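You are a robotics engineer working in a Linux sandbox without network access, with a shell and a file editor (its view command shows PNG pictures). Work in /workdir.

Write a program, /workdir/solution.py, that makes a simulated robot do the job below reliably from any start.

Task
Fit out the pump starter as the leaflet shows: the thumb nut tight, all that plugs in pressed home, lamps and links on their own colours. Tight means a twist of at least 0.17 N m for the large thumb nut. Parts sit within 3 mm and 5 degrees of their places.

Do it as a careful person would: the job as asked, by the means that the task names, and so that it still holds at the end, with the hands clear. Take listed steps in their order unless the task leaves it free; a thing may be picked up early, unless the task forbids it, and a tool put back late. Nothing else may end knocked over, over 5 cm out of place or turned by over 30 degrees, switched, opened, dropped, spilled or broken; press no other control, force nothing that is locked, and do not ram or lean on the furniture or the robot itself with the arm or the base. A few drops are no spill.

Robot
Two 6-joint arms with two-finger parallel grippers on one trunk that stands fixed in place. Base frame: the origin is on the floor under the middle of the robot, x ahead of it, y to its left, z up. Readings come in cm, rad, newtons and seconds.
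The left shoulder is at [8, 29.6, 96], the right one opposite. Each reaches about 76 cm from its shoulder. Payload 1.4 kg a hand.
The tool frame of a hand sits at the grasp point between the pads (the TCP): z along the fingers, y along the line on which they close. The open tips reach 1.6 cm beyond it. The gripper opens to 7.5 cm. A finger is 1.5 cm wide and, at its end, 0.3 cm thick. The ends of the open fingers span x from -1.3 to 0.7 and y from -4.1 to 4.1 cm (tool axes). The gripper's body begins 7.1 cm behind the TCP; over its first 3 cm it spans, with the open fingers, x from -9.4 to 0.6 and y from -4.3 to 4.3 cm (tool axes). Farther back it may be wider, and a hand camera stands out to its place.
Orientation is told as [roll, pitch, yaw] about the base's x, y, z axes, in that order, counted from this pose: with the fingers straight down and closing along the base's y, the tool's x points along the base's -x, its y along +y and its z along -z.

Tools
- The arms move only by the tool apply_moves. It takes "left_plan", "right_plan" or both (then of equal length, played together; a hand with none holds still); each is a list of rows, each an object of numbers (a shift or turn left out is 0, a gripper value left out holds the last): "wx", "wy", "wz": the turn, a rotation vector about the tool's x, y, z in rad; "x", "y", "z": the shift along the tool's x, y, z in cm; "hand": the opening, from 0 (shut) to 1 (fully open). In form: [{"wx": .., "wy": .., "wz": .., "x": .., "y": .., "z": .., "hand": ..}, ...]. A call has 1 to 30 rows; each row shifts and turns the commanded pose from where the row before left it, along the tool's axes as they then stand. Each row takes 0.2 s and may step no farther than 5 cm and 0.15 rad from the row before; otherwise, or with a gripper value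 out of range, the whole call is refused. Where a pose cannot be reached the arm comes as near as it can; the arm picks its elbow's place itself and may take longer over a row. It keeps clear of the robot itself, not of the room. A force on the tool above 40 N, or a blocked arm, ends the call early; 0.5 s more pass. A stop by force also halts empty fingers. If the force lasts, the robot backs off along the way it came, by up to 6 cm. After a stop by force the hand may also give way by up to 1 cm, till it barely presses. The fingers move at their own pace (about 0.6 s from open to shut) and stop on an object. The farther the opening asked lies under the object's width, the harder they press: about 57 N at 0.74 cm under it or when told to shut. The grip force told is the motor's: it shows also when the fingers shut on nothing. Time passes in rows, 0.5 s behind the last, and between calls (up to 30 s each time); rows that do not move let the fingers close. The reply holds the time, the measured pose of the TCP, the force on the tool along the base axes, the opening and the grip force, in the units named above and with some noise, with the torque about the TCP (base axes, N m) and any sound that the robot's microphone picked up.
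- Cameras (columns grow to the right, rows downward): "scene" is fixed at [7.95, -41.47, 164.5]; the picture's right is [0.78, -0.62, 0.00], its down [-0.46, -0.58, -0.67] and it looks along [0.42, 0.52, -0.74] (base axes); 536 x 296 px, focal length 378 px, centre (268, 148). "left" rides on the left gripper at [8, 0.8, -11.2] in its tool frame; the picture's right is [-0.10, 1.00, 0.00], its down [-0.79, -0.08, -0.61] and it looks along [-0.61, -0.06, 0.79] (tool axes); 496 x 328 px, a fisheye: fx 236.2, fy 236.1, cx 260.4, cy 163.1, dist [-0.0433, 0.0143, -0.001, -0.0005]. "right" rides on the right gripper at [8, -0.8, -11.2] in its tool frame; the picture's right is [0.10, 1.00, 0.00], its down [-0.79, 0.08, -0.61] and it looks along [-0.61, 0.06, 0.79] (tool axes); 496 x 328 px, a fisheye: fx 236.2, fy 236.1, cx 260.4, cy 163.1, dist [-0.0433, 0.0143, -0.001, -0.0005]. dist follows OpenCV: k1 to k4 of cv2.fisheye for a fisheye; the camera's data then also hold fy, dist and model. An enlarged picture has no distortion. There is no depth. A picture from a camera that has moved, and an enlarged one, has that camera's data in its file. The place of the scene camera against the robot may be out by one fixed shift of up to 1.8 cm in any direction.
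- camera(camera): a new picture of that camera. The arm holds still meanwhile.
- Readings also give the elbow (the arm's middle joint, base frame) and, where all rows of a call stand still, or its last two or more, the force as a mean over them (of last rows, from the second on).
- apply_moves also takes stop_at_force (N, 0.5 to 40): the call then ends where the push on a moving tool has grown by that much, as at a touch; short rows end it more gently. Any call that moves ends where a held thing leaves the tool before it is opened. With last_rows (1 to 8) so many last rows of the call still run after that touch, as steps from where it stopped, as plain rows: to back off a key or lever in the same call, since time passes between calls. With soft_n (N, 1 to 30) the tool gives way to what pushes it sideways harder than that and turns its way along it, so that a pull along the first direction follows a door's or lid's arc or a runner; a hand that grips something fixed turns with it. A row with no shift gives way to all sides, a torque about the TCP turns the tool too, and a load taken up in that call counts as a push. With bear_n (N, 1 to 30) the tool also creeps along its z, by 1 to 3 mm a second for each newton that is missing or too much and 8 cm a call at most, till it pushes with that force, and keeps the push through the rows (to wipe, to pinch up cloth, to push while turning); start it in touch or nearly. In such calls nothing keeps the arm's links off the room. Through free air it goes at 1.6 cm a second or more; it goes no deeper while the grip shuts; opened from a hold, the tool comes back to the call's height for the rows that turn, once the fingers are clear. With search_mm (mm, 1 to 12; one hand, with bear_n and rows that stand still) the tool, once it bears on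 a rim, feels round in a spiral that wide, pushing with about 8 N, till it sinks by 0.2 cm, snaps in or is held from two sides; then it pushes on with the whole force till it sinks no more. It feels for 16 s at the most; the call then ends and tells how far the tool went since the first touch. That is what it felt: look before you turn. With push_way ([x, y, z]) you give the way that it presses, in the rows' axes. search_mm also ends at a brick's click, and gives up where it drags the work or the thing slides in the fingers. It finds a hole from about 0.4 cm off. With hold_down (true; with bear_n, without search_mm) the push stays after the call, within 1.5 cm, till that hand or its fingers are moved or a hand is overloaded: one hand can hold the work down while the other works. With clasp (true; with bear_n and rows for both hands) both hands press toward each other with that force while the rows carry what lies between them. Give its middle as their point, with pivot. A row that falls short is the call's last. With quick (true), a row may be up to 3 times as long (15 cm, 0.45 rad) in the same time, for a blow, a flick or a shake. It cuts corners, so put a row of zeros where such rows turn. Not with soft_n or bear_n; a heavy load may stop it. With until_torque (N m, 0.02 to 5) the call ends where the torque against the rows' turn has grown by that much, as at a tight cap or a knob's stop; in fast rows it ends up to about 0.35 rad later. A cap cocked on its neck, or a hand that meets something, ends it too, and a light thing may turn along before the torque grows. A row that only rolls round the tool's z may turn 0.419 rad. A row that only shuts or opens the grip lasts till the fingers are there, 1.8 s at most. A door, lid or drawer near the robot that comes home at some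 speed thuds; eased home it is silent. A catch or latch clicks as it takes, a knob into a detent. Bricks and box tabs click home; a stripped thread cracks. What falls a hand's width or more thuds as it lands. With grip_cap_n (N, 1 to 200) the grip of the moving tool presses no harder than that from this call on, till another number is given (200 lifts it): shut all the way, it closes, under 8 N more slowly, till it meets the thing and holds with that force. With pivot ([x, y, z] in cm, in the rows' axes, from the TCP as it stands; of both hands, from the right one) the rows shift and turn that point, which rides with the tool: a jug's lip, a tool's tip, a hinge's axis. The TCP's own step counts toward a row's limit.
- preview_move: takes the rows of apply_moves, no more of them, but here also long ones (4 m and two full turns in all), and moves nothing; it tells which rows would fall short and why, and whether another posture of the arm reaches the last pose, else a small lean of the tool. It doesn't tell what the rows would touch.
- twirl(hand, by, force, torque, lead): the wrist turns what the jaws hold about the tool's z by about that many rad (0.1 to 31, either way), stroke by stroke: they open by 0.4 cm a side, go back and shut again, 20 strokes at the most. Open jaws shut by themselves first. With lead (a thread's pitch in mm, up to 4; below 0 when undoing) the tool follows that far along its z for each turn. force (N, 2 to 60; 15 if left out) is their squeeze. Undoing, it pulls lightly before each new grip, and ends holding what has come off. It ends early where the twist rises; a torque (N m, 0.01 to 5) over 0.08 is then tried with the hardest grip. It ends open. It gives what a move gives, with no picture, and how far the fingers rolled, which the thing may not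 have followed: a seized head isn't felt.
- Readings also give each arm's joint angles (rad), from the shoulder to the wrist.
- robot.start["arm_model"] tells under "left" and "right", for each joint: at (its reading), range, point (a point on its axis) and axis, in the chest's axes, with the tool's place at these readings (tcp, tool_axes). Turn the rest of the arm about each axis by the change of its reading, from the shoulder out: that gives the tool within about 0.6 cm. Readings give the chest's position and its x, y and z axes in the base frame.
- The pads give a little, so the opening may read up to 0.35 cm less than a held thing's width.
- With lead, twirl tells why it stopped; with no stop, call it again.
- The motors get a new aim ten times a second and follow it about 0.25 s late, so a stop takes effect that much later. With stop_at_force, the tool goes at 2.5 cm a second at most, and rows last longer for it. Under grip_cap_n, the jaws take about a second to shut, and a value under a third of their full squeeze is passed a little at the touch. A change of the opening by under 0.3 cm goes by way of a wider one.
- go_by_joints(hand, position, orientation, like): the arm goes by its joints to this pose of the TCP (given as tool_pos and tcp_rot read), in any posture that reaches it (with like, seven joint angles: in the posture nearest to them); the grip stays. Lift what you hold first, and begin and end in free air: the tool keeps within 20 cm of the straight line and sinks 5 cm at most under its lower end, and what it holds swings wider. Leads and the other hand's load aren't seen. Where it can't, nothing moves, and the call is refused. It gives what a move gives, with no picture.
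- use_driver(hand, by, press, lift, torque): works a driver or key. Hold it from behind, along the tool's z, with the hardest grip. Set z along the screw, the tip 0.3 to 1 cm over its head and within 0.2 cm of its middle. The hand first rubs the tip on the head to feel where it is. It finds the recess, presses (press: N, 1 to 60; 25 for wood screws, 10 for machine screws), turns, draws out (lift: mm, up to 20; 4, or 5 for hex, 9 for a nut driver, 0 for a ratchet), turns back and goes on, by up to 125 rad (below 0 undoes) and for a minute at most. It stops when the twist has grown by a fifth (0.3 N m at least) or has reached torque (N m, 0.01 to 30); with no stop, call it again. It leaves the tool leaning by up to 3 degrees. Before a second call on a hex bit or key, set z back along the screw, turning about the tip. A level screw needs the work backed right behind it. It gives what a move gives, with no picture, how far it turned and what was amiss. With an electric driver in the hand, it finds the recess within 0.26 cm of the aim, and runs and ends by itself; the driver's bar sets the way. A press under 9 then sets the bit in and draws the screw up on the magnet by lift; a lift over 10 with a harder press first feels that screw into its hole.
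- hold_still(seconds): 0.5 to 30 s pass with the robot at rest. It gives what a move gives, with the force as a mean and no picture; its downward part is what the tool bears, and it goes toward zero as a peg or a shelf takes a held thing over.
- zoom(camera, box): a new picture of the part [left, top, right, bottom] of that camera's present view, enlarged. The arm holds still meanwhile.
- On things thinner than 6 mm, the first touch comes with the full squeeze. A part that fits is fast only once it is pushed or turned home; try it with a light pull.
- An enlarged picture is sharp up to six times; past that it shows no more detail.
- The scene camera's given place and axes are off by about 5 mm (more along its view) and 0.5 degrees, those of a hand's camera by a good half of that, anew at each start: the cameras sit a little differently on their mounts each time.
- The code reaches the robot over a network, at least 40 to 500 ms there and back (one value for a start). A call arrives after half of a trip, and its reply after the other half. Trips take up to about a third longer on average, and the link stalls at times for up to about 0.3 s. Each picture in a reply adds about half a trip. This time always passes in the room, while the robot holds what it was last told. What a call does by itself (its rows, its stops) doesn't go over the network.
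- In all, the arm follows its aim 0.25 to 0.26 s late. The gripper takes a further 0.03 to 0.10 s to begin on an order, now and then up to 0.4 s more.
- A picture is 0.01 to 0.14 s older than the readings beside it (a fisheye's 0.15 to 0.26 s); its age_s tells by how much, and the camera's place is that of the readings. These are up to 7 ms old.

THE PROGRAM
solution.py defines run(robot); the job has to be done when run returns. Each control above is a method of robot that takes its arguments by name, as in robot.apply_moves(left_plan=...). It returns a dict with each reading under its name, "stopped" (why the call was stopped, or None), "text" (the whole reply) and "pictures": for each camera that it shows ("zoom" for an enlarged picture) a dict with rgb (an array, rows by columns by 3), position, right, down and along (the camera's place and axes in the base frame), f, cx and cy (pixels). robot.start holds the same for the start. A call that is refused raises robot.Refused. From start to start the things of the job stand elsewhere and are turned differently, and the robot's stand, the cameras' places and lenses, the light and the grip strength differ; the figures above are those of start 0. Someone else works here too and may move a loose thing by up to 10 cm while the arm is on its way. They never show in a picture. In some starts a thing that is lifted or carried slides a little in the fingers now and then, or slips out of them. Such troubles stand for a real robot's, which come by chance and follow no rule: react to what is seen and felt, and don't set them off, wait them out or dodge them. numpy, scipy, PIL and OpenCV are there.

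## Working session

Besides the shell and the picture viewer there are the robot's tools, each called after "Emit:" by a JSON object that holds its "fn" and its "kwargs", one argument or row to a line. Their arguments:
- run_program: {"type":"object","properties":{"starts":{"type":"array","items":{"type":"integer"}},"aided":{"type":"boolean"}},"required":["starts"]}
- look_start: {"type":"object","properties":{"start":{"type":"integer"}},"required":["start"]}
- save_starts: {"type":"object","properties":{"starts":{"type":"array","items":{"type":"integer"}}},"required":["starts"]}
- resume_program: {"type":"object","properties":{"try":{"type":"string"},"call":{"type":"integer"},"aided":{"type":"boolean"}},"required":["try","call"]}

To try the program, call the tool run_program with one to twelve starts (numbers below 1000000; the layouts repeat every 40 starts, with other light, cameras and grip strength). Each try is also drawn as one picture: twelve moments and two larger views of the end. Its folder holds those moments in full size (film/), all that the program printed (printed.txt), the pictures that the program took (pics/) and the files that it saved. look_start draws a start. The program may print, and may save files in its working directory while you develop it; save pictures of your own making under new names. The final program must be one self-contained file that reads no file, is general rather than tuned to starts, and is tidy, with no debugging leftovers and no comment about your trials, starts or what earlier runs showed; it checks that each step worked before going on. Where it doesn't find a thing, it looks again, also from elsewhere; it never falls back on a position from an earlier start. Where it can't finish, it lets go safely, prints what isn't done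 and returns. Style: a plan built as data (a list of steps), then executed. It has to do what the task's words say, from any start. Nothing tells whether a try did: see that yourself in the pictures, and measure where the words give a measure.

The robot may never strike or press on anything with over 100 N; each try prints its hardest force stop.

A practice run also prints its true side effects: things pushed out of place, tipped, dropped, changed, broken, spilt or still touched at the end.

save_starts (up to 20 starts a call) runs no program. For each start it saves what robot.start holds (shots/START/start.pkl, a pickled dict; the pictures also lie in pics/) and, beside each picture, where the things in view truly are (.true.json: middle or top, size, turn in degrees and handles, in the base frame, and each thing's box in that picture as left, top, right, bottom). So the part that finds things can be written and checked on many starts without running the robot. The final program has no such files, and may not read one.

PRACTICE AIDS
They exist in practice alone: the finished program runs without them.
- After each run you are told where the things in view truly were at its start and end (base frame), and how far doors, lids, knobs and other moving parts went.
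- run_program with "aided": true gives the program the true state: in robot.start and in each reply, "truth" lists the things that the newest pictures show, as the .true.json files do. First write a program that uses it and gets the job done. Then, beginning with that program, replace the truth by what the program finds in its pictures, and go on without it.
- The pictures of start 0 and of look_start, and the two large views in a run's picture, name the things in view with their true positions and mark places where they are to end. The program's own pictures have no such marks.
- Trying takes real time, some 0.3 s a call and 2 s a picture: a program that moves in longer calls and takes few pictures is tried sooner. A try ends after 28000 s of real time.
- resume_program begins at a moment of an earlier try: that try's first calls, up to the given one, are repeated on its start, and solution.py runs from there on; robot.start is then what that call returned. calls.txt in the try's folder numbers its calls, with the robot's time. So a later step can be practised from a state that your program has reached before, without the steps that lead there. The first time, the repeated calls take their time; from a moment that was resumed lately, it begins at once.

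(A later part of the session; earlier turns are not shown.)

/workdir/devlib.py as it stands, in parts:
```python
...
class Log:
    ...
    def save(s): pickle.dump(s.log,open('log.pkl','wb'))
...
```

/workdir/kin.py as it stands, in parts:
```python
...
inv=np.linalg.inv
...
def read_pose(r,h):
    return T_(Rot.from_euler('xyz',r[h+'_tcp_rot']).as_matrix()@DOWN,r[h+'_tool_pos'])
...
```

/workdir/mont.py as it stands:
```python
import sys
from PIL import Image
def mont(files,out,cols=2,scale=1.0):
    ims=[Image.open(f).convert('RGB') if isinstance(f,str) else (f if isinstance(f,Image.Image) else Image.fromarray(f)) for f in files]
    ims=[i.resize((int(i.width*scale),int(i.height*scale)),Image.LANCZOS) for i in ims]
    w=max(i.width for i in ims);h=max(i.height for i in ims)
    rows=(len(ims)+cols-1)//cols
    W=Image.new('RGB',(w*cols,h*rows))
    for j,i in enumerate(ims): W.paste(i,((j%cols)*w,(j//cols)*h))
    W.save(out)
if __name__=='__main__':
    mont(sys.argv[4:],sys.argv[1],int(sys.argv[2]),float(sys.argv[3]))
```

View /workdir/v/a.png

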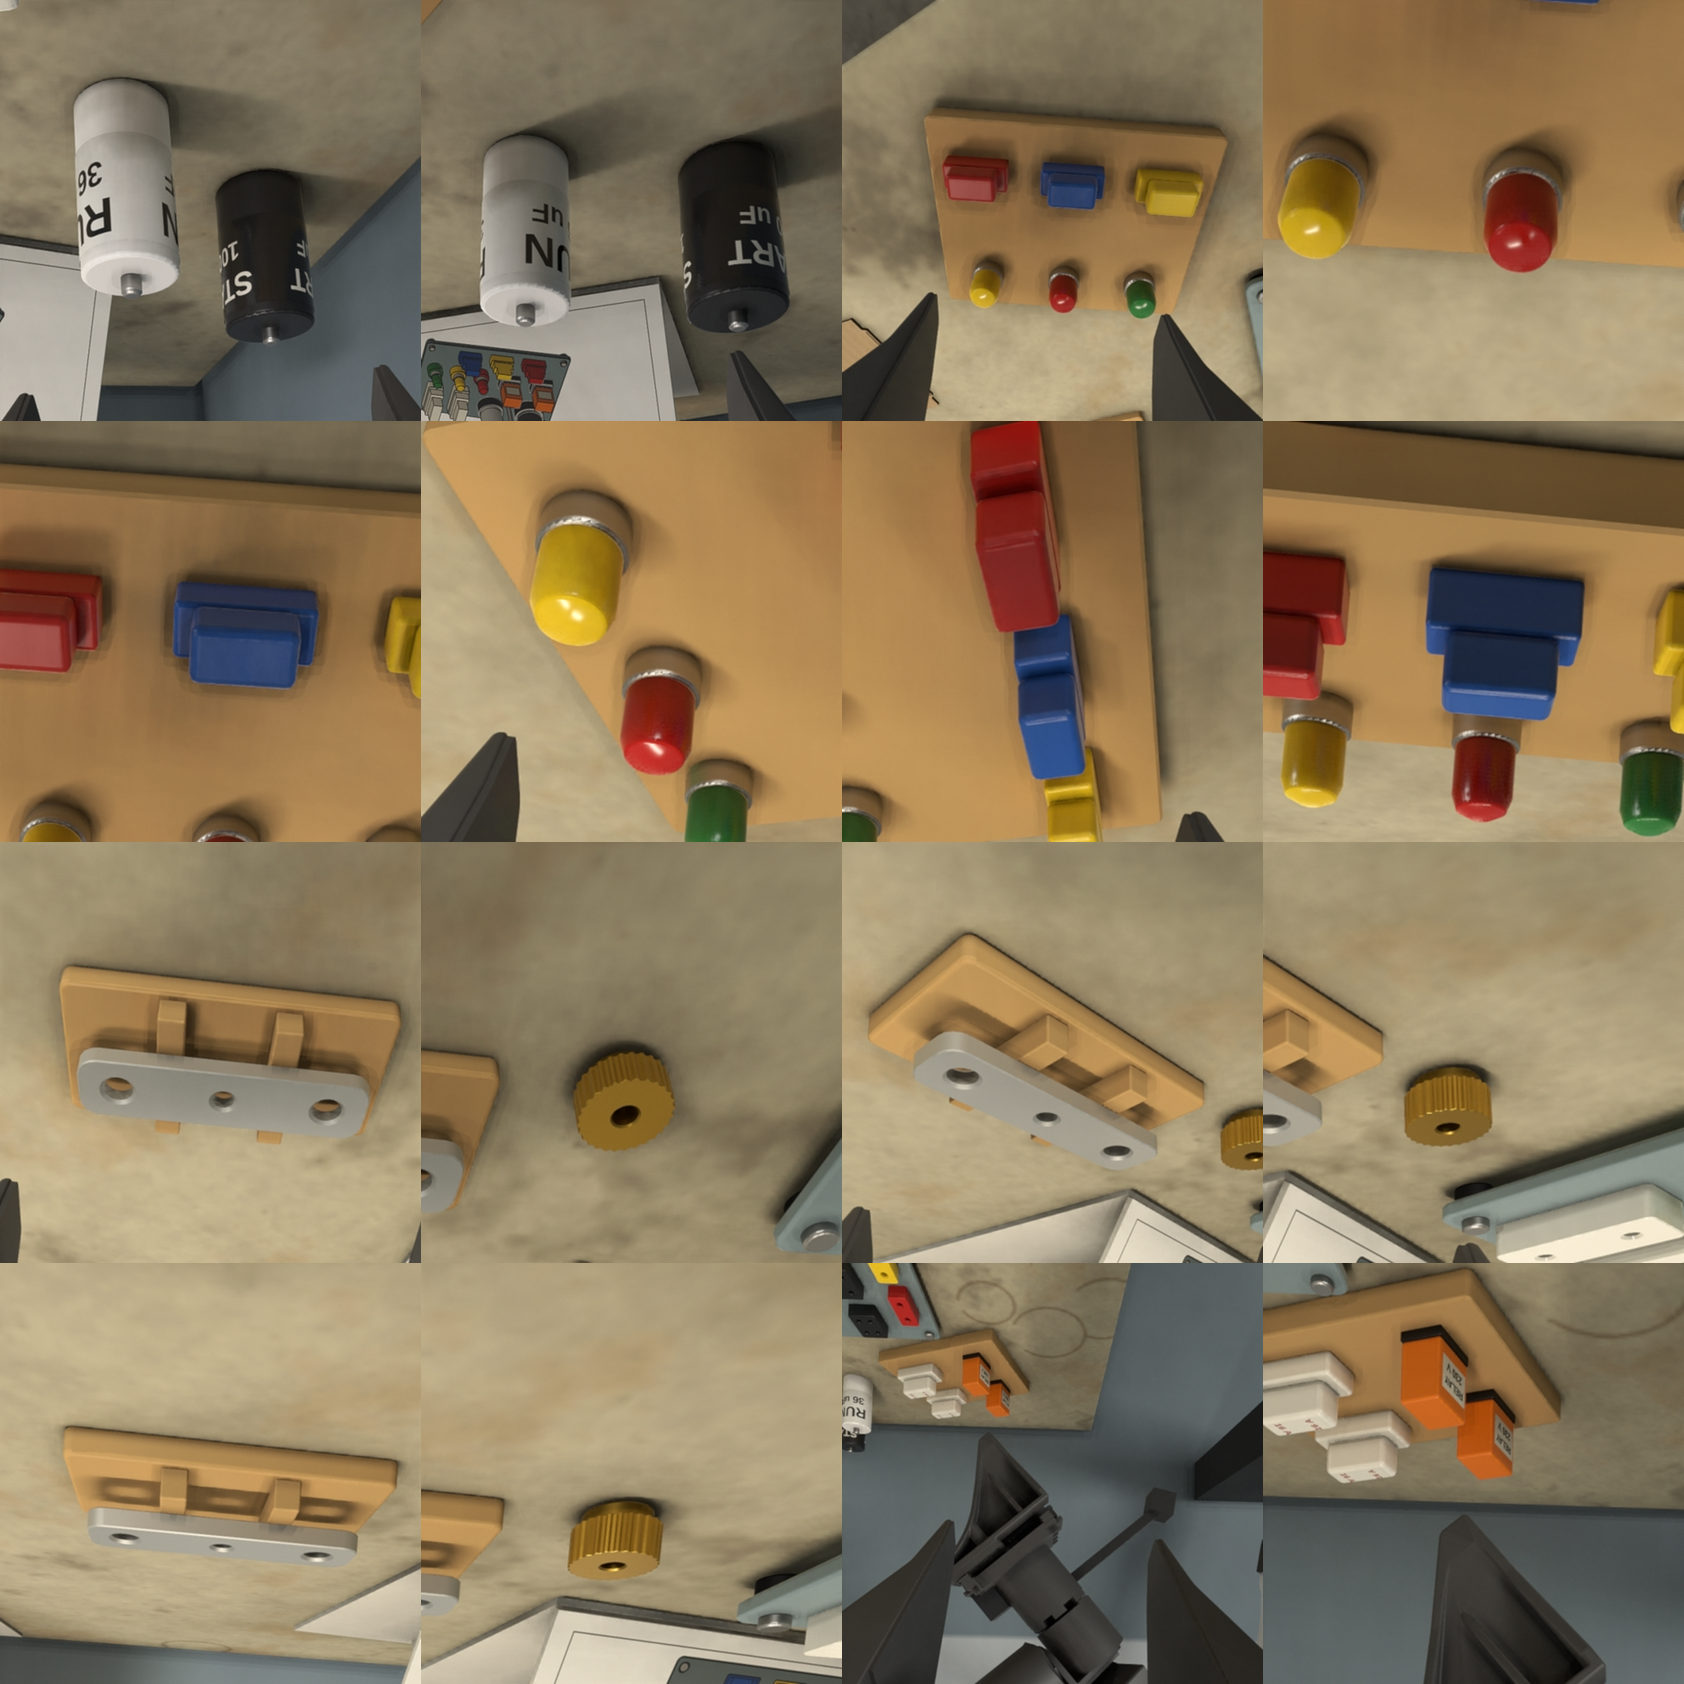

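```bash
cd /workdir; cat > dv.py <<'E'
import json,numpy as np,cv2,glob,pickle
from PIL import Image
from mont import mont
def load(path):
    c=json.load(open(path.replace('.png','.json')))
    for k in('position','right','down','along','dist'):
        if k in c: c[k]=np.array(c[k])
    c['rgb']=np.array(Image.open(path).convert('RGB'))
    return c
def pic(run,n): return load(glob.glob(f'runs/{run:03d}_*/pics/{n:03d}_*.png')[0])
def rectify(c,O,U,V,ur,vr_,s,grid=1):
    a,b=np.meshgrid(np.arange(ur[0],ur[1],s),np.arange(vr_[0],vr_[1],s))
    P=np.array(O)+a[...,None]*np.array(U)+b[...,None]*np.array(V)-c['position']
    z=P@c['along'];u=P@c['right']/z*c['f']+c['cx']-.5;v=P@c['down']/z*c['f']+c['cy']-.5
    im=cv2.remap(c['rgb'],u.astype('f4'),v.astype('f4'),cv2.INTER_CUBIC)
    ov=im.copy()
    for g in np.arange(np.ceil(ur[0]),ur[1],grid):
        x=int(round((g-ur[0])/s));cv2.line(ov,(x,0),(x,9999),(0,255,255),1);cv2.putText(im,'%g'%g,(x+2,12),0,.4,(255,255,0))
    for g in np.arange(np.ceil(vr_[0]),vr_[1],grid):
        y=int(round((g-vr_[0])/s));cv2.line(ov,(0,y),(9999,y),(0,255,255),1);cv2.putText(im,'%g'%g,(0,y-2),0,.4,(255,255,0))
    return cv2.addWeighted(im,.75,ov,.25,0)
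E
python3 -c "
from dv import *
c=pic(3,6)
Image.fromarray(rectify(c,(61,8.8,76.2),(0,-1,0),(-1,0,0),(-13,13),(-9,9),0.022)).save('v/a.png')
"
```

```text
(no output)
```

View /workdir/v/a.png

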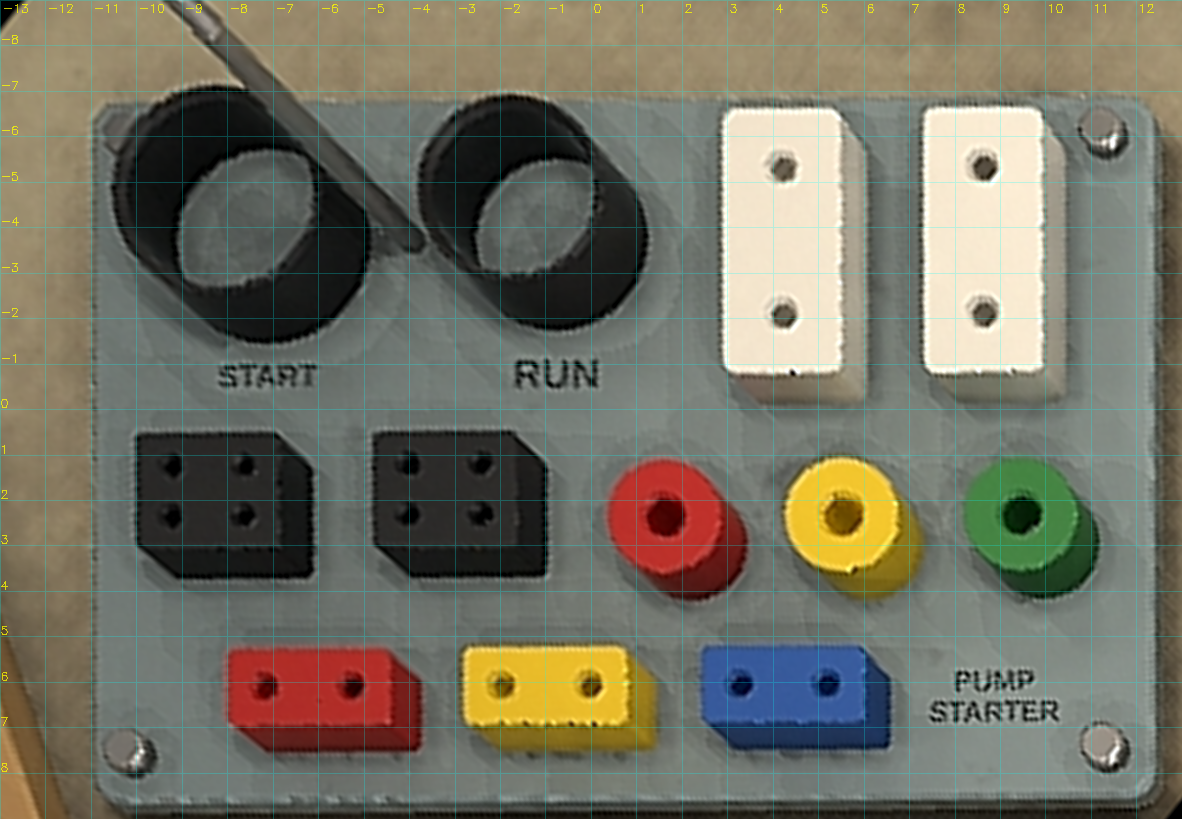

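```bash
cd /workdir; mkdir -p src; cat > src/a_geom.py <<'E'
"""Fits out the pump starter as its leaflet shows.

The hand cameras measure every part against solid models of the kit.  Lengths are in cm, angles in rad,
poses are 4 x 4 matrices, and `a_b` names the pose of b in the frame of a.
"""
import math
from collections import namedtuple

import cv2
import numpy as np
from numpy.linalg import inv, norm
from scipy.spatial import ConvexHull
from scipy.spatial.transform import Rotation

# ---------------------------------------------------------------- poses

DEG = math.pi / 180
UP = np.array([0.0, 0.0, 1.0])
FINGERS_DOWN = np.diag([-1.0, 1.0, -1.0])


def turn(vector):
    return cv2.Rodrigues(np.asarray(vector, float))[0]


def turn_vector(rotation):
    return Rotation.from_matrix(rotation).as_rotvec()


def pose(rotation=np.eye(3), place=(0, 0, 0)):
    result = np.eye(4)
    result[:3, :3] = rotation
    result[:3, 3] = place
    return result


def upright(x, y, z=0.0, yaw=0.0):
    return pose(turn([0, 0, yaw]), (x, y, z))


def raised(frame, height):
    return upright(0, 0, height) @ frame


def yaw_of(frame):
    return math.atan2(frame[1, 0], frame[0, 0])


def tilt_of(frame):
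    return math.acos(np.clip(frame[2, 2], -1, 1))


def wrap(angle, period=2 * math.pi):
    return (angle + period / 2) % period - period / 2


def carry(frame, points):
    return np.asarray(points, float) @ frame[:3, :3].T + frame[:3, 3]


def unit(vectors):
    return vectors / (norm(vectors, axis=-1, keepdims=True) + 1e-12)


def nudge(six):
    """The pose made of a shift and a rotation vector."""
    return pose(turn(six[3:]), six[:3])


def six_of(frame):
    return np.r_[frame[:3, 3], turn_vector(frame[:3, :3])]


def tool_rotation(yaw, pitch, roll=0.0):
    """Fingers down, leaned outward by pitch and sideways by roll, heading along yaw."""
    return turn([0, 0, yaw]) @ turn([roll, 0, 0]) @ turn([0, -pitch, 0]) @ FINGERS_DOWN


E
cat > src/b_solid.py <<'E'
# ---------------------------------------------------------------- solid models

class Solid:
    """A convex piece of one colour: the hull of `points`, grown by the radius `bevel`."""

    def __init__(self, points, colour, bevel=0.0, outlined=True):
        self.points = np.asarray(points, float)
        self.colour, self.bevel, self.outlined = colour, bevel, outlined
        planes = ConvexHull(self.points).equations
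        self.planes = planes[np.unique(planes.round(3) + 0.0, axis=0, return_index=True)[1]]
        self.planes[:, 3] -= bevel
        self.centre = (self.points.min(0) + self.points.max(0)) / 2
        self.radius = norm(self.points - self.centre, axis=1).max() + bevel

    def entry(self, eye, rays, margin=0.0):
        """How far along each unit ray from the eye the solid, grown by margin, begins; inf for a miss."""
        result = np.full(len(rays), np.inf)
        offset = self.centre - eye
        near = offset @ offset - (rays @ offset) ** 2 < (self.radius + 2 * abs(margin)) ** 2
        if near.any():
            slope = rays[near] @ self.planes[:, :3].T
            reach = -(self.planes[:, :3] @ eye + self.planes[:, 3] - margin) / np.where(slope == 0, 1e-12, slope)
            first = np.where(slope < 0, reach, 0).max(1)
            last = np.where(slope >= 0, reach, np.inf).min(1)
            result[near] = np.where(first < last, first, np.inf)
        return result

    def gap(self, points):
        """A lower bound of each point's distance from the solid; below zero inside."""
        return (points @ self.planes[:, :3].T + self.planes[:, 3]).max(-1)

    def outline(self, eye):
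        """The silhouette seen from the eye, as pairs of indices into the points."""
        along = unit(self.centre - eye)
        right = unit(np.cross(along, [0.31, 0.53, 0.79]))
        rays = self.points - eye
        depth = rays @ along
        if depth.min() < 0.5:
            return np.zeros((0, 2), int)
        flat = np.stack([rays @ right, rays @ np.cross(along, right)], 1) / depth[:, None]
        ring = cv2.convexHull((1000 * flat).astype(np.float32), returnPoints=False)[:, 0]
        return np.stack([ring, np.roll(ring, -1)], 1)


Mark = namedtuple("Mark", "points facing colour")
Body = namedtuple("Body", "solids marks", defaults=[()])


def ring_of(x, y, radius, count=32):
    angles = np.arange(count) * 2 * math.pi / count
    return np.stack([x + radius * np.cos(angles), y + radius * np.sin(angles)], 1)


def at_height(outline, z):
    return np.c_[outline, np.full(len(outline), z)]


def block(x, y, length, width, z0, z1, colour, bevel=0.0, corner=0.0):
    """An upright box, `length` along x, with rounded edges and perhaps rounder upright corners."""
    corner = max(corner, bevel)
    outline = []
    for k, (sx, sy) in enumerate([(1, 1), (-1, 1), (-1, -1), (1, -1)]):
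        for angle in np.linspace(k, k + 1, 5 if corner > bevel else 1) * math.pi / 2:
            outline.append([x + sx * (length / 2 - corner) + (corner - bevel) * math.cos(angle),
                            y + sy * (width / 2 - corner) + (corner - bevel) * math.sin(angle)])
    return Solid(np.r_[at_height(outline, z0 + bevel), at_height(outline, z1 - bevel)], colour, bevel)


def lathe(x, y, profile, colour, bevel=0.0):
    """A round piece about an upright axis; the profile lists (radius, height) before the bevel is added."""
    return Solid(np.concatenate([at_height(ring_of(x, y, r), z) for r, z in profile]), colour, bevel)


def drum(x, y, radius, z0, z1, colour, bevel=0.0):
    return lathe(x, y, [(radius - bevel, z0 + bevel), (radius - bevel, z1 - bevel)], colour, bevel)


def circle_mark(x, y, z, radius, colour=None):
    return Mark(at_height(ring_of(x, y, radius, 24), z), UP, colour)


def moved(body, frame):
    solids = [Solid(carry(frame, s.points), s.colour, s.bevel, s.outlined) for s in body.solids]
    return Body(solids, [Mark(carry(frame, m.points), frame[:3, :3] @ m.facing, m.colour) for m in body.marks])


def joined(*bodies):
    return Body([s for b in bodies for s in b.solids], [m for b in bodies for m in b.marks])


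def first_hits(scene, eye, rays, margin=0.0, skip=None):
    """For rays from the eye into a list of (body, pose): the distance to the first solid and its colour."""
    depth, colour = np.full(len(rays), np.inf), np.full(len(rays), -1)
    for body, frame in scene:
        local_eye, local_rays = carry(inv(frame), eye), rays @ frame[:3, :3]
        for solid in body.solids:
            entry = solid.entry(local_eye, local_rays, margin)
            if skip is not None:
                entry[skip == id(solid)] = np.inf
            nearer = entry < depth
            depth[nearer], colour[nearer] = entry[nearer], solid.colour
    return depth, colour


E
cat > src/d_vision.py <<'E'
# ---------------------------------------------------------------- pictures and model fitting

def colour_features(rgb):
    logs = np.log(np.asarray(rgb, np.float32) + 10)
    return np.stack([logs[..., 0] - logs[..., 1], logs[..., 2] - logs[..., 1], logs.mean(-1)], -1)


def colour_table():
    """For each of 64^3 colours, the probability of each material."""
    levels = np.arange(64) * 4 + 1.5
    features = colour_features(np.stack(np.meshgrid(levels, levels, levels, indexing="ij"), -1).reshape(-1, 3))
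    table = np.full((len(features), len(MATERIALS)), 1e-5, np.float32)
    for material, shades in SHADES.items():
        for share, *numbers in shades:
            whiten = np.zeros((3, 3), np.float32)
            whiten[np.triu_indices(3)] = numbers[3:]
            distance = (((features - np.float32(numbers[:3])) @ whiten) ** 2).sum(1)
            table[:, material] += share * whiten.diagonal().prod() * (1 + distance / 8) ** -5.5
    return table / table.sum(1, keepdims=True)


class Picture:
    """An undistorted picture, with blurred copies of its colours and of its material maps."""
    table = None

    def __init__(self, data, gain=1.0):
        if Picture.table is None:
            Picture.table = colour_table()
        self.rgb, self.f = data["rgb"], data["f"]
        self.centre = np.array([data["cx"], data["cy"]]) - 0.5
        self.size = np.array(self.rgb.shape[1::-1])
        self.smooth = cv2.GaussianBlur(self.rgb.astype(np.float32), (0, 0), 0.8)
        level = np.clip(self.smooth * gain / 4, 0, 63).astype(np.int32)
        self.index = level[..., 0] * 4096 + level[..., 1] * 64 + level[..., 2]
        self.maps = {}

    def material(self, colour, blur=0.0):
        if (colour, blur) not in self.maps:
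            self.maps[colour, blur] = (cv2.GaussianBlur(self.material(colour), (0, 0), blur) if blur else
                                       Picture.table[:, LOOK_ALIKE.get(colour, [colour])].sum(1)[self.index])
        return self.maps[colour, blur]

    def pixels(self, points):
        return self.f * points[..., :2] / np.maximum(points[..., 2:], 0.1) + self.centre

    def shows(self, pixels, border=2):
        return ((pixels > border) & (pixels < self.size - 1 - border)).all(-1)


def sample(image, pixels):
    pixels = pixels.astype(np.float32)
    return cv2.remap(image, pixels[..., 0], pixels[..., 1], cv2.INTER_LINEAR, borderMode=cv2.BORDER_REPLICATE)


Edges = namedtuple("Edges", "points outward colours sources")


def spread(starts, ends, spacing):
    """Evenly spaced places along a chain of segments: the segment and the fraction of each."""
    lengths = norm(ends - starts, axis=1)
    total = np.r_[0, np.cumsum(lengths)]
    count = max(int(total[-1] / spacing), 6)
    places = (np.arange(count) + 0.5) * total[-1] / count
    index = np.searchsorted(total, places) - 1
    return index, (places - total[index]) / lengths[index]


def edge_points(piece, eye, pairs, fractions):
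    """Points on the edges of a solid or a mark, and the way that leads outward across the line of sight."""
    starts, ends = piece.points[pairs[:, 0]], piece.points[pairs[:, 1]]
    points = starts + fractions[:, None] * (ends - starts)
    outward = unit(np.cross(ends - starts, points - eye))
    outward *= np.sign((outward * (points - piece.points.mean(0))).sum(1) + 1e-9)[:, None]
    return points + getattr(piece, "bevel", 0.0) * outward, outward


def visible_edges(picture, body, cam_body, others, spacing=7.0):
    """Samples of the body's edges that the picture should show, in the body's frame."""
    eye = inv(cam_body)[:3, 3]
    found = []
    for number, piece in enumerate(list(body.solids) + list(body.marks)):
        if isinstance(piece, Solid):
            pairs = piece.outline(eye) if piece.outlined else []
        else:
            index = np.arange(len(piece.points))
            facing = unit(eye - piece.points.mean(0)) @ piece.facing > 0.15
            pairs = np.stack([index, np.roll(index, -1)], 1) if facing else []
        if len(pairs):
            step = spacing * norm(piece.points.mean(0) - eye) / picture.f
            index, fractions = spread(piece.points[pairs[:, 0]], piece.points[pairs[:, 1]], step)
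            colour = -1 if piece.colour is None else piece.colour
            found.append(np.c_[np.hstack(edge_points(piece, eye, pairs[index], fractions)),
                               np.tile([colour, id(piece), number], (len(index), 1)), pairs[index], fractions])
    rows = np.concatenate(found) if found else np.zeros((0, 12))
    seen = carry(cam_body, rows[:, :3])
    rows = rows[picture.shows(picture.pixels(seen), 4) & (seen[:, 2] > 2)]
    points, outward, colours, owners = rows[:, :3], rows[:, 3:6], rows[:, 6].astype(int), rows[:, 7].astype(np.int64)
    own = [(body, np.eye(4))]
    around = [(other, inv(cam_body) @ frame) for other, frame in others]
    distance, rays = norm(points - eye, axis=1), unit(points - eye)
    keep = first_hits(own, eye, rays, -0.03, owners)[0] > distance - 0.12
    keep &= first_hits(around, eye, rays, 0.06)[0] > distance - 0.6
    behind = first_hits(own + around, eye, unit(points + 0.08 * outward - eye), 0.0, owners)[1]
    keep &= (behind != colours) | (colours < 0) | (rows[:, 8] >= len(body.solids))
    return Edges(points[keep], outward[keep], colours[keep], rows[keep, 8:])


def project_edges(picture, edges, cam_body):
    points = carry(cam_body, edges.points)
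    pixels = picture.pixels(points)
    outward = edges.outward @ cam_body[:3, :3].T
    return points, pixels, unit(outward[:, :2])


def find_edges(picture, pixels, normals, colours, stride, reach=6):
    """Looks across each predicted edge; returns the distance to the real one in pixels, and a weight."""
    steps = np.arange(-reach - 2, reach + 3) * stride
    lines = pixels[:, None] + steps[None, :, None] * normals[:, None]
    inside = np.full(lines.shape[:2], 0.5, np.float32)
    for colour in np.unique(colours[colours >= 0]):
        inside[colours == colour] = sample(picture.material(colour, 0.5 * stride), lines[colours == colour])
    inside[~picture.shows(lines, 0)] = np.nan
    drop = np.nan_to_num(np.clip(inside[:, :-4] - inside[:, 4:], 0, 1))
    if stride > 1.5:
        strength = np.nan_to_num(np.clip(inside[:, 1:-3] - inside[:, 3:-1], 0, 1))
        score = strength
    else:
        sideways = normals[:, None, ::-1] * [1.5, -1.5]
        shade = np.sqrt(sum(sample(picture.smooth, lines + k * sideways) for k in (-1, 0, 1)) / 3 + 10)
        strength = norm(shade[:, 3:-1] - shade[:, 1:-3], axis=2)
        score = strength / (strength + 0.6) * np.where(colours[:, None] < 0, 0.7, 0.25 + 0.75 * drop)
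    peaks = (strength[:, 1:-1] >= strength[:, :-2]) & (strength[:, 1:-1] > strength[:, 2:])
    rating = score[:, 1:-1] * peaks * np.exp(-0.5 * (np.arange(1 - reach, reach) / (0.6 * reach)) ** 2)
    best, rows = rating.argmax(1) + 1, np.arange(len(pixels))
    before, here, after = (strength[rows, best + k] for k in (-1, 0, 1))
    fine = np.clip(0.5 * (before - after) / np.minimum(before - 2 * here + after, -1e-6), -0.5, 0.5)
    return (best - reach + fine) * stride, score[rows, best] * peaks[rows, best - 1]


def pixel_slopes(picture, edges, cam_body):
    """How a small nudge of the body, in its own frame, moves each edge along its normal in the picture."""
    points, _, normals = project_edges(picture, edges, cam_body)
    slope = np.c_[normals, -(normals * points[:, :2]).sum(1) / points[:, 2]] * picture.f / points[:, 2:]
    slope = slope @ cam_body[:3, :3]
    return np.c_[slope, np.cross(edges.points, slope)]


Fit = namedtuple("Fit", "pose quality count information")


def fit_pose(pictures, body, guess, doubt, others=(), strides=(8, 4, 2, 1, 1), start=None):
    """Refines the body's pose in the camera frame; `doubt` is the guess's covariance in the body's frame."""
    current = guess if start is None else start
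    prior = inv(doubt)
    information, quality, count = prior, 0.0, 0
    for stride in strides:
        slopes, misses, weights = [], [], []
        for picture in pictures:
            edges = visible_edges(picture, body, current, others)
            if len(edges.points):
                _, pixels, normals = project_edges(picture, edges, current)
                miss, weight = find_edges(picture, pixels, normals, edges.colours, stride)
                slopes.append(pixel_slopes(picture, edges, current))
                misses.append(miss)
                weights.append(weight)
        if not slopes:
            return Fit(current, 0.0, 0, prior)
        slopes, misses, weights = map(np.concatenate, (slopes, misses, weights))
        step, strayed = np.zeros(6), six_of(inv(guess) @ current)
        for scale in np.array([3, 2, 1.4, 1, 0.8, 0.8]) * stride:
            trust = weights / (1 + ((misses - slopes @ step) / scale) ** 2) ** 2 / (1.5 * stride) ** 2
            information = slopes.T @ (slopes * trust[:, None]) + prior
            step = np.linalg.solve(information, slopes.T @ (trust * misses) - prior @ strayed)
        current = current @ nudge(step)
        agree = (np.abs(misses - slopes @ step) < 1.8 * stride) & (weights > 0.12)
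        quality, count = agree.mean(), int(agree.sum())
    return Fit(current, quality, count, information)


def slide_to_match(picture, body, guess, others, reach, rolls=(0.0,)):
    """Turns the camera by up to `reach` to where the body's coloured outlines match best."""
    edges = visible_edges(picture, body, guess, others, spacing=12.0)
    chosen = np.flatnonzero(edges.colours >= 0)
    if len(chosen) < 8:
        return guess
    edges = Edges(*(field[chosen[::len(chosen) // 300 + 1]] for field in edges))
    stride = max(2, int(reach * picture.f / 18))
    steps = np.arange(-18, 19) * stride
    shifts = np.stack(np.meshgrid(steps, steps), -1).reshape(-1, 2)
    sight = unit(carry(guess, edges.points).mean(0))
    best = (-np.inf, guess)
    for roll in rolls:
        rolled = pose(turn(roll * sight)) @ guess
        points, pixels, normals = project_edges(picture, edges, rolled)
        score = -0.03 * len(pixels) * (norm(shifts, axis=1) / steps[-1]) ** 2
        for colour in np.unique(edges.colours):
            mine, image = edges.colours == colour, picture.material(colour, 0.5 * stride)
            places, across = pixels[mine][:, None] + shifts, 1.2 * stride * normals[mine][:, None]
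            score += (sample(image, places - across) - sample(image, places + across)).sum(0)
        if score.max() > best[0]:
            aim = unit(np.r_[sight[:2] / sight[2] + shifts[score.argmax()] / picture.f, 1])
            best = (score.max(), pose(turn(np.cross(sight, aim))) @ rolled)
    return best[1]


def doubt_about(point, shift, angle):
    """The covariance of a pose that may be shifted, and turned about the given point of its own frame."""
    lever = np.eye(6)
    lever[:3, 3:] = np.cross(np.eye(3), point)
    sigmas = np.r_[np.broadcast_to(shift, 3), np.broadcast_to(angle, 3)]
    return lever @ np.diag(sigmas ** 2) @ lever.T


E
cat > colours0.py <<'E'
MATERIALS = RED, YELLOW, GREEN, BLUE, ORANGE, BLACK, WHITE, PLATE, WOOD, BRASS, STEEL, TABLE = range(12)
LOOK_ALIKE = {WHITE: [WHITE, STEEL], STEEL: [WHITE, STEEL]}
def _sh(*cols,s=.09):
    out=[]
    for c in cols:
        l=np.log(np.array(c)+10.); out.append([1/len(cols),l[0]-l[1],l[2]-l[1],l.mean(),1/s,0,0,1/s,0,1/.3])
    return out
SHADES={RED:_sh((190,45,42),(130,25,20),(185,70,65),s=.15),YELLOW:_sh((225,185,45),(170,135,20),s=.13),GREEN:_sh((60,125,62),(30,80,35),s=.15),BLUE:_sh((50,90,170),(30,55,110),s=.15),
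 ORANGE:_sh((215,110,45),(150,60,15),s=.13),BLACK:_sh((22,22,22),(48,47,46),s=.12),WHITE:_sh((235,228,215),(160,152,140),s=.05),PLATE:_sh((112,130,132),(80,92,94),s=.06),
 WOOD:_sh((175,130,75),(125,88,45)),BRASS:_sh((140,100,25),(95,65,15)),STEEL:_sh((165,165,160),s=.04),TABLE:_sh((150,140,112),(190,175,140),(100,92,72),s=.06)}
E
cat > models.py <<'E'
P0=dict(plL=15.6,plW=23.6,plz0=.6,plz=1.0,plc=.6,plb=.08,skz=2.2,skz0=1.0,skb=.1,
 lkx=-5.9,lky0=6.25,lky1=1.05,lky2=-4.15,lkL=1.7,lkW=3.6,lkz=2.2,
 rlx=-1.6,rly0=8.45,rly1=3.3,rlL=2.5,rlW=3.1,rlz=2.2,
 lpx=-2.1,lpy0=-1.6,lpy1=-5.5,lpy2=-9.45,lpr=1.25,lpz=2.2,
 fux=3.9,fuy0=-4.2,fuy1=-8.6,fuL=5.8,fuW=2.6,fuz=2.2,
 cpx=4.65,cpy0=7.85,cpy1=1.45,cpr0=2.3,cpr1=2.05,cpz=3.,cpb=.04,stx=4.65,sty=4.65,str=.28,stz=9.6,
 # trays
 fbL=15.,fbW=11.2,tz=1.4,tb=.1,tc=.2,fbfx=3.7,fbrx=-4.1,fby=2.8,
 lbL=10.4,lbW=14.,lblx=3.,lbkx=-3.,lblp=4.4,lbkp=4.6,
 reL=2.2,reW=2.8,reh=.5,reb=.04,reL2=2.1,reW2=2.7,reH=3.5,reb2=.12,lbw=1.1,lbz0=1.1,lbz1=2.6,
 fcL=5.,fcW=2.2,fch=1.2,fcb=.2,fcL2=3.4,fcW2=1.4,fcH=3.,fcb2=.2,fcz=1.1,
 liL=1.2,liW=3.,lih=1.2,lib=.15,liL2=1.1,liW2=2.1,liH=2.4,lib2=.15,liz=1.1,
 lar=.9,lah=.7,lab=.08,lar2=.75,laH=2.7,lah2=2.2,lar3=.3,lar4=.62,lah4=2.5,
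 scr=2.,sch=6.5,scb=.15,rcr=1.75,rch=6.5,rcb=.15,cpin=.3,cpH=7.3,
 spL=2.2,spW=8.8,sph=.6,spc=.6,spb=.06,sphy=3.2,sphr=.5,sphr0=.38,
 rsL=4.6,rsW=9.8,rsh=.6,rsb=.1,rsc=.3,rby=1.6,rbW=.7,rbL=4.2,rbz=1.7,rbb=.05,
 ntr=1.2,ntH=1.4,ntz=.4,ntr0=.8,nthr=.33,ntb=.03)
def m_board(p):
    S=[block(0,0,p['plL'],p['plW'],p['plz0'],p['plz'],PLATE,p['plb'],p['plc'])]
    for i,c in enumerate([RED,YELLOW,BLUE]): S.append(block(p['lkx'],p['lky%d'%i],p['lkL'],p['lkW'],p['skz0'],p['lkz'],c,p['skb']))
    for i in range(2):
        S.append(block(p['rlx'],p['rly%d'%i],p['rlL'],p['rlW'],p['skz0'],p['rlz'],BLACK,p['skb']))
        S.append(block(p['fux'],p['fuy%d'%i],p['fuL'],p['fuW'],p['skz0'],p['fuz'],WHITE,p['skb']))
        S.append(drum(p['cpx'],p['cpy%d'%i],p['cpr%d'%i],p['skz0'],p['cpz'],BLACK,p['cpb']))
    for i,c in enumerate([RED,YELLOW,GREEN]): S.append(drum(p['lpx'],p['lpy%d'%i],p['lpr'],p['skz0'],p['lpz'],c,p['skb']))
    S.append(drum(p['stx'],p['sty'],p['str'],p['plz'],p['stz'],-2,.1))
    return Body(S)
def m_relay(p):
    x=-p['reL2']/2
    return Body([block(0,0,p['reL'],p['reW'],0,p['reh'],BLACK,p['reb']),block(0,0,p['reL2'],p['reW2'],p['reh']-p['reb2'],p['reH'],ORANGE,p['reb2'])],
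      [Mark(np.array([[x,-p['lbw'],p['lbz0']],[x,p['lbw'],p['lbz0']],[x,p['lbw'],p['lbz1']],[x,-p['lbw'],p['lbz1']]]),np.array([-1.,0,0]),WHITE)])
def m_fuse(p): return Body([block(0,0,p['fcL'],p['fcW'],0,p['fch'],WHITE,p['fcb']),block(0,0,p['fcL2'],p['fcW2'],p['fcz'],p['fcH'],WHITE,p['fcb2'])])
def m_link(p,c): return Body([block(0,0,p['liL'],p['liW'],0,p['lih'],c,p['lib']),block(0,0,p['liL2'],p['liW2'],p['liz'],p['liH'],c,p['lib2'])])
def m_lamp(p,c): return Body([drum(0,0,p['lar'],0,p['lah'],-2,p['lab']),lathe(0,0,[(p['lar2'],p['lah']),(p['lar2'],p['lah2']),(p['lar4'],p['lah4']),(p['lar3'],p['laH'])],c)])
def m_cap(p,k): return Body([drum(0,0,p[k+'r'],0,p[k+'h'],BLACK if k=='sc' else WHITE,p[k+'b']),drum(0,0,p['cpin'],p[k+'h']-.1,p['cpH'],-2,.1)])
def m_fuseblock(p):
    return joined(Body([block(0,0,p['fbL'],p['fbW'],0,p['tz'],WOOD,p['tb'],p['tc'])]),*[moved(m,upright(x,s*p['fby'],p['tz'])) for m,x in((m_fuse(p),p['fbfx']),(m_relay(p),p['fbrx'])) for s in(1,-1)])
def m_lampblock(p):
    return joined(Body([block(0,0,p['lbL'],p['lbW'],0,p['tz'],WOOD,p['tb'],p['tc'])]),*[moved(m_lamp(p,c),upright(p['lblx'],s*p['lblp'],p['tz'])) for s,c in((1,GREEN),(0,RED),(-1,YELLOW))],*[moved(m_link(p,c),upright(p['lbkx'],s*p['lbkp'],p['tz'])) for s,c in((1,YELLOW),(0,BLUE),(-1,RED))])
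def m_strap(p): return Body([block(0,0,p['spL'],p['spW'],0,p['sph'],STEEL,p['spb'],p['spc'])],[circle_mark(0,s*p['sphy'],p['sph'],p['sphr'] if s else p['sphr0']) for s in(-1,0,1)])
def m_rest(p): return joined(Body([block(0,0,p['rsL'],p['rsW'],0,p['rsh'],WOOD,p['rsb'],p['rsc'])]+[block(0,s*p['rby'],p['rbL'],p['rbW'],p['rsh']-.1,p['rbz'],WOOD,p['rbb']) for s in(1,-1)]),moved(m_strap(p),upright(0,0,p['rbz'])))
def m_nut(p): return Body([drum(0,0,p['ntr'],p['ntz'],p['ntH'],BRASS,p['ntb']),drum(0,0,p['ntr0'],0,p['ntz']+.05,BRASS,.02)],[circle_mark(0,0,p['ntH'],p['nthr'])])
def cam_of(c): 
    U,_,V=np.linalg.svd(np.c_[c['right'],c['down'],c['along']]); return pose(U@V,c['position'])
def overlay(pc,items,others=(),scale=1):
    im=cv2.resize(pc.rgb,None,fx=scale,fy=scale,interpolation=cv2.INTER_CUBIC)
    for body,T in items:
        e=visible_edges(pc,body,T,others,5.)
        if not len(e.points): continue
        _,px,n=project_edges(pc,e,T); d,w=find_edges(pc,px,n,e.colours,1)
        for p,dd,ww in zip(px,d,w):
            cv2.circle(im,tuple(np.round(((p+.5)*scale-.5)*8).astype(int)),6,(0,255,0) if abs(dd)<1.8 and ww>.12 else (255,0,255),-1,cv2.LINE_AA,3)
    return im
E
cat > V.py <<'E'
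for _f in ['src/a_geom.py','src/b_solid.py','colours0.py','src/d_vision.py','models.py']: exec(compile(open('/workdir/'+_f).read(),_f,'exec'))
from dv import *
np.set_printoptions(suppress=True,precision=3,linewidth=160)
E
cat > t4.py <<'E'
from V import *
import time
B=m_board(P0);W=upright(61,8.8,74)
ims=[];res={}
for run,ns in [(4,[7]),(4,[13]),(4,[20]),(4,[27]),(5,[5,6,7,8,9]),(5,[13]),(5,[16,17,18,19,20])]:
    t=time.time()
    cs=[pic(run,n) for n in ns];ps=[Picture(c) for c in cs]
    g=inv(cam_of(cs[0]))@W
    s=slide_to_match(ps[0],B,g,[],9*DEG,np.array([-6,-3,0,3,6])*DEG)
    f=fit_pose(ps[:1],B,g,doubt_about([0,0,0],3,.1),strides=(4,4,2,2,1),start=s)
    f=fit_pose(ps,B,g,doubt_about([0,0,0],3,.1),strides=(4,2,1,1),start=f.pose)
    E=cam_of(cs[0])@f.pose
    print(run,ns,f.quality,f.count,six_of(E)[:3],six_of(E)[3:]/DEG,time.time()-t)
    ims+=[overlay(p,[(B,f.pose)]) for p in ps[:2]]
    res[run,tuple(ns)]=f.pose
pickle.dump(res,open('board_poses.pkl','wb'))
mont(ims,'v/a.png',3)
E
python3 t4.py
```

```text
4 [7] 0.9027027027027027 334 [60.772  7.11  73.798] [-1.361  0.297 -0.833] 0.42711758613586426
4 [13] 0.8333333333333334 210 [61.037  7.64  74.2  ] [-0.854 -0.051 -0.729] 0.12623071670532227
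4 [20] 0.8722826086956522 321 [60.795  7.057 74.258] [-0.743  0.334 -0.735] 0.13408756256103516
4 [27] 0.8523809523809524 358 [61.062  7.499 74.028] [-0.921 -0.189 -0.59 ] 0.1479785442352295
5 [5, 6, 7, 8, 9] 0.7256124721603563 1629 [60.713  7.109 74.087] [-0.981  0.534 -0.617] 0.47802233695983887
5 [13] 0.8983451536643026 380 [60.888  7.622 73.807] [-1.229  0.452 -0.638] 0.15893959999084473
5 [16, 17, 18, 19, 20] 0.7364685004436557 1660 [61.063  7.31  74.069] [-0.841  0.67  -0.819] 0.3457927703857422
```

View /workdir/v/a.png

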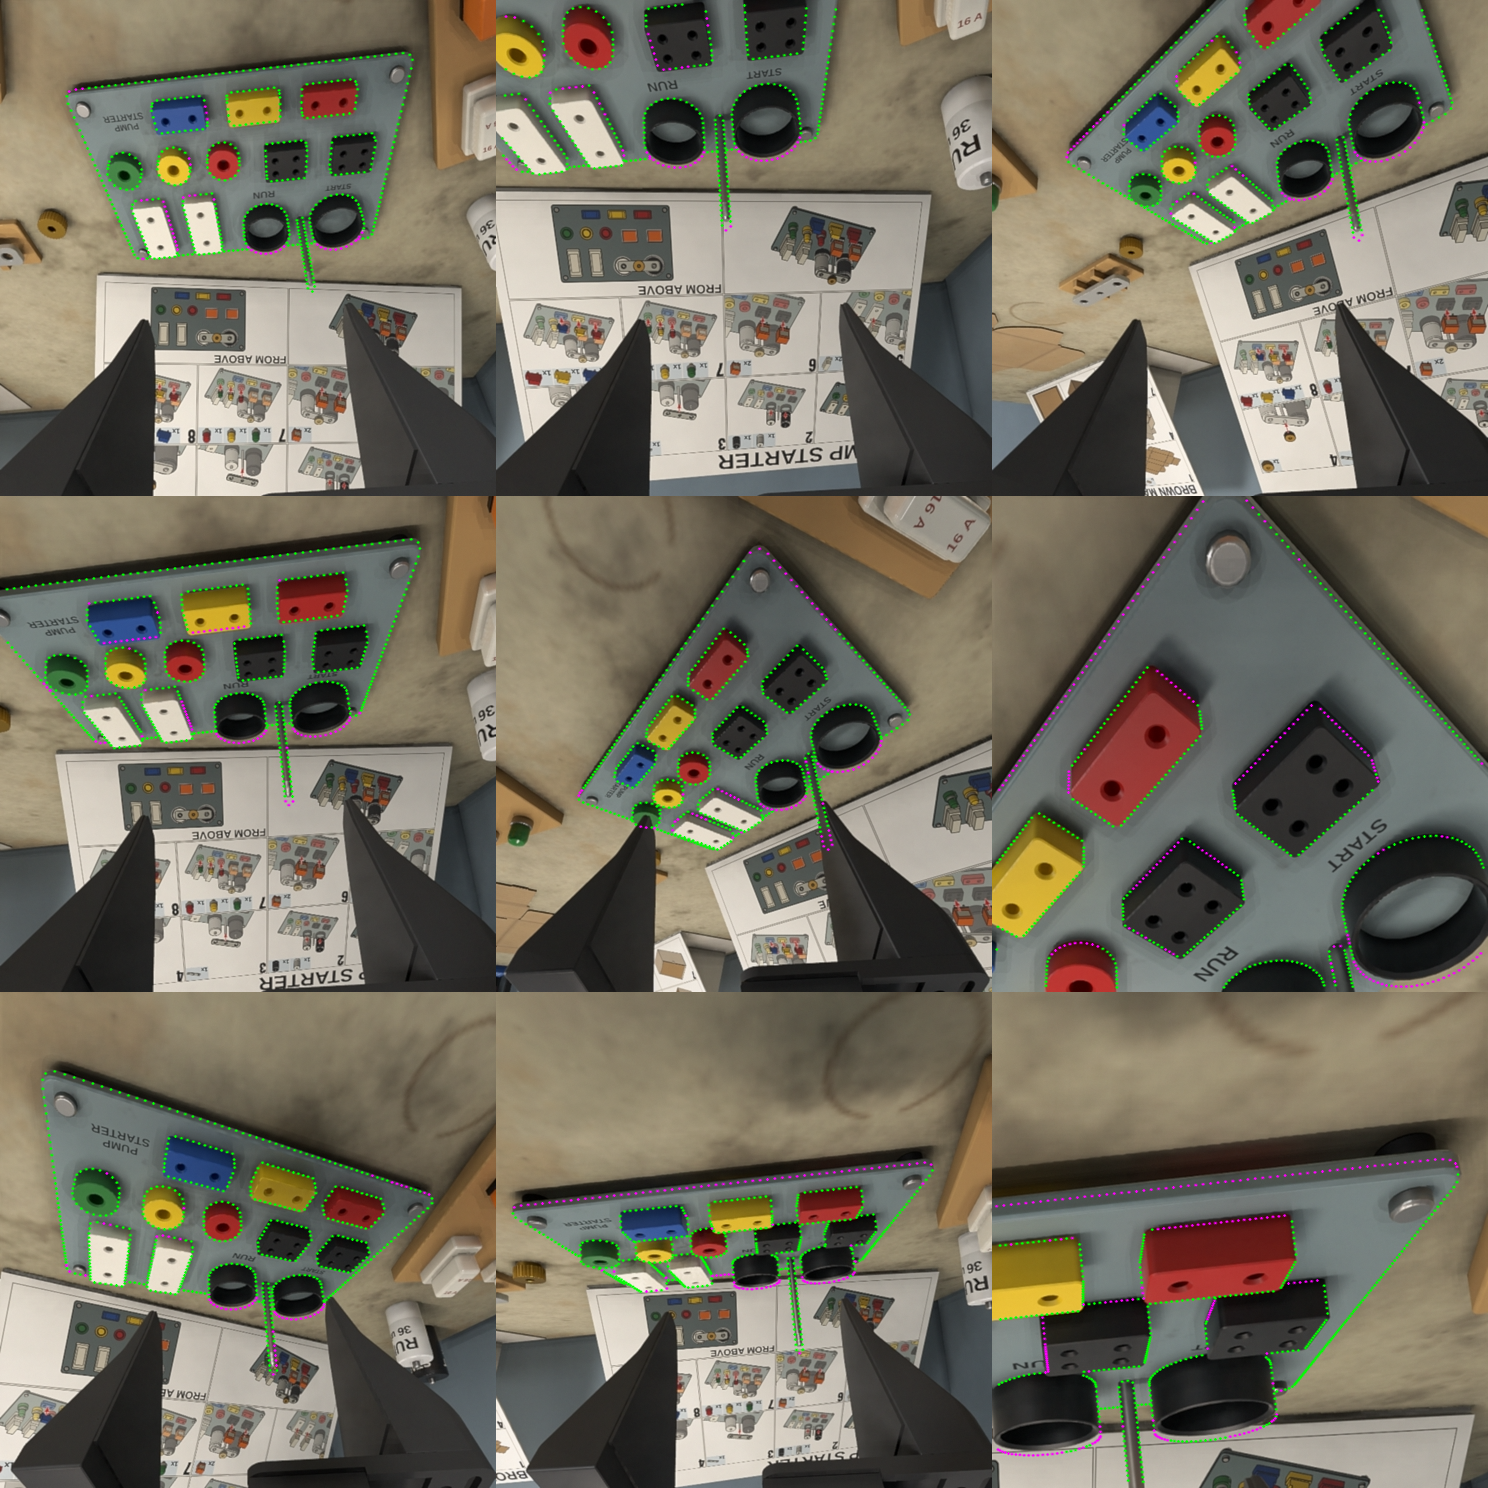

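```bash
cd /workdir; cat > t5.py <<'E'
from V import *
import kin
L=pickle.load(open('runs/005_start0/log.pkl','rb'))
r=[x[2] for x in L if x[0]=='apply_moves'][-1]
T=kin.read_pose(r,'left');print(r['left_width'],T)
ims=[]
for n in (84,89):
    c=pic(5,n)
    O=T[:3,3]+T[:3,1]*-1.8
    ims.append(rectify(c,O,T[:3,0],T[:3,2],(-13,13),(-20,4),0.035))
for n in (85,90):
    c=pic(5,n)
    ims.append(rectify(c,O,T[:3,0],T[:3,2],(-6,4),(-5,3),0.0135))
mont(ims,'v/a.png',2)
for h in('left','right'):
    st=pickle.load(open('shots/0/start.pkl','rb'))
    print(inv(kin.read_pose(st,h))@cam_of(st['pictures'][h]))
E
python3 t5.py
```

```text
2.99 [[-0.764  0.007  0.646 45.09 ]
 [ 0.002  1.    -0.008 12.09 ]
 [-0.646 -0.005 -0.764 90.57 ]
 [ 0.     0.     0.     1.   ]]
[[ -0.096  -0.787  -0.609   8.06 ]
 [  0.995  -0.075  -0.06    0.785]
 [  0.002  -0.612   0.791 -11.014]
 [  0.      0.      0.      1.   ]]
[[  0.099  -0.787  -0.608   8.007]
 [  0.995   0.078   0.06   -0.714]
 [  0.     -0.611   0.791 -11.199]
 [  0.      0.      0.      1.   ]]
```

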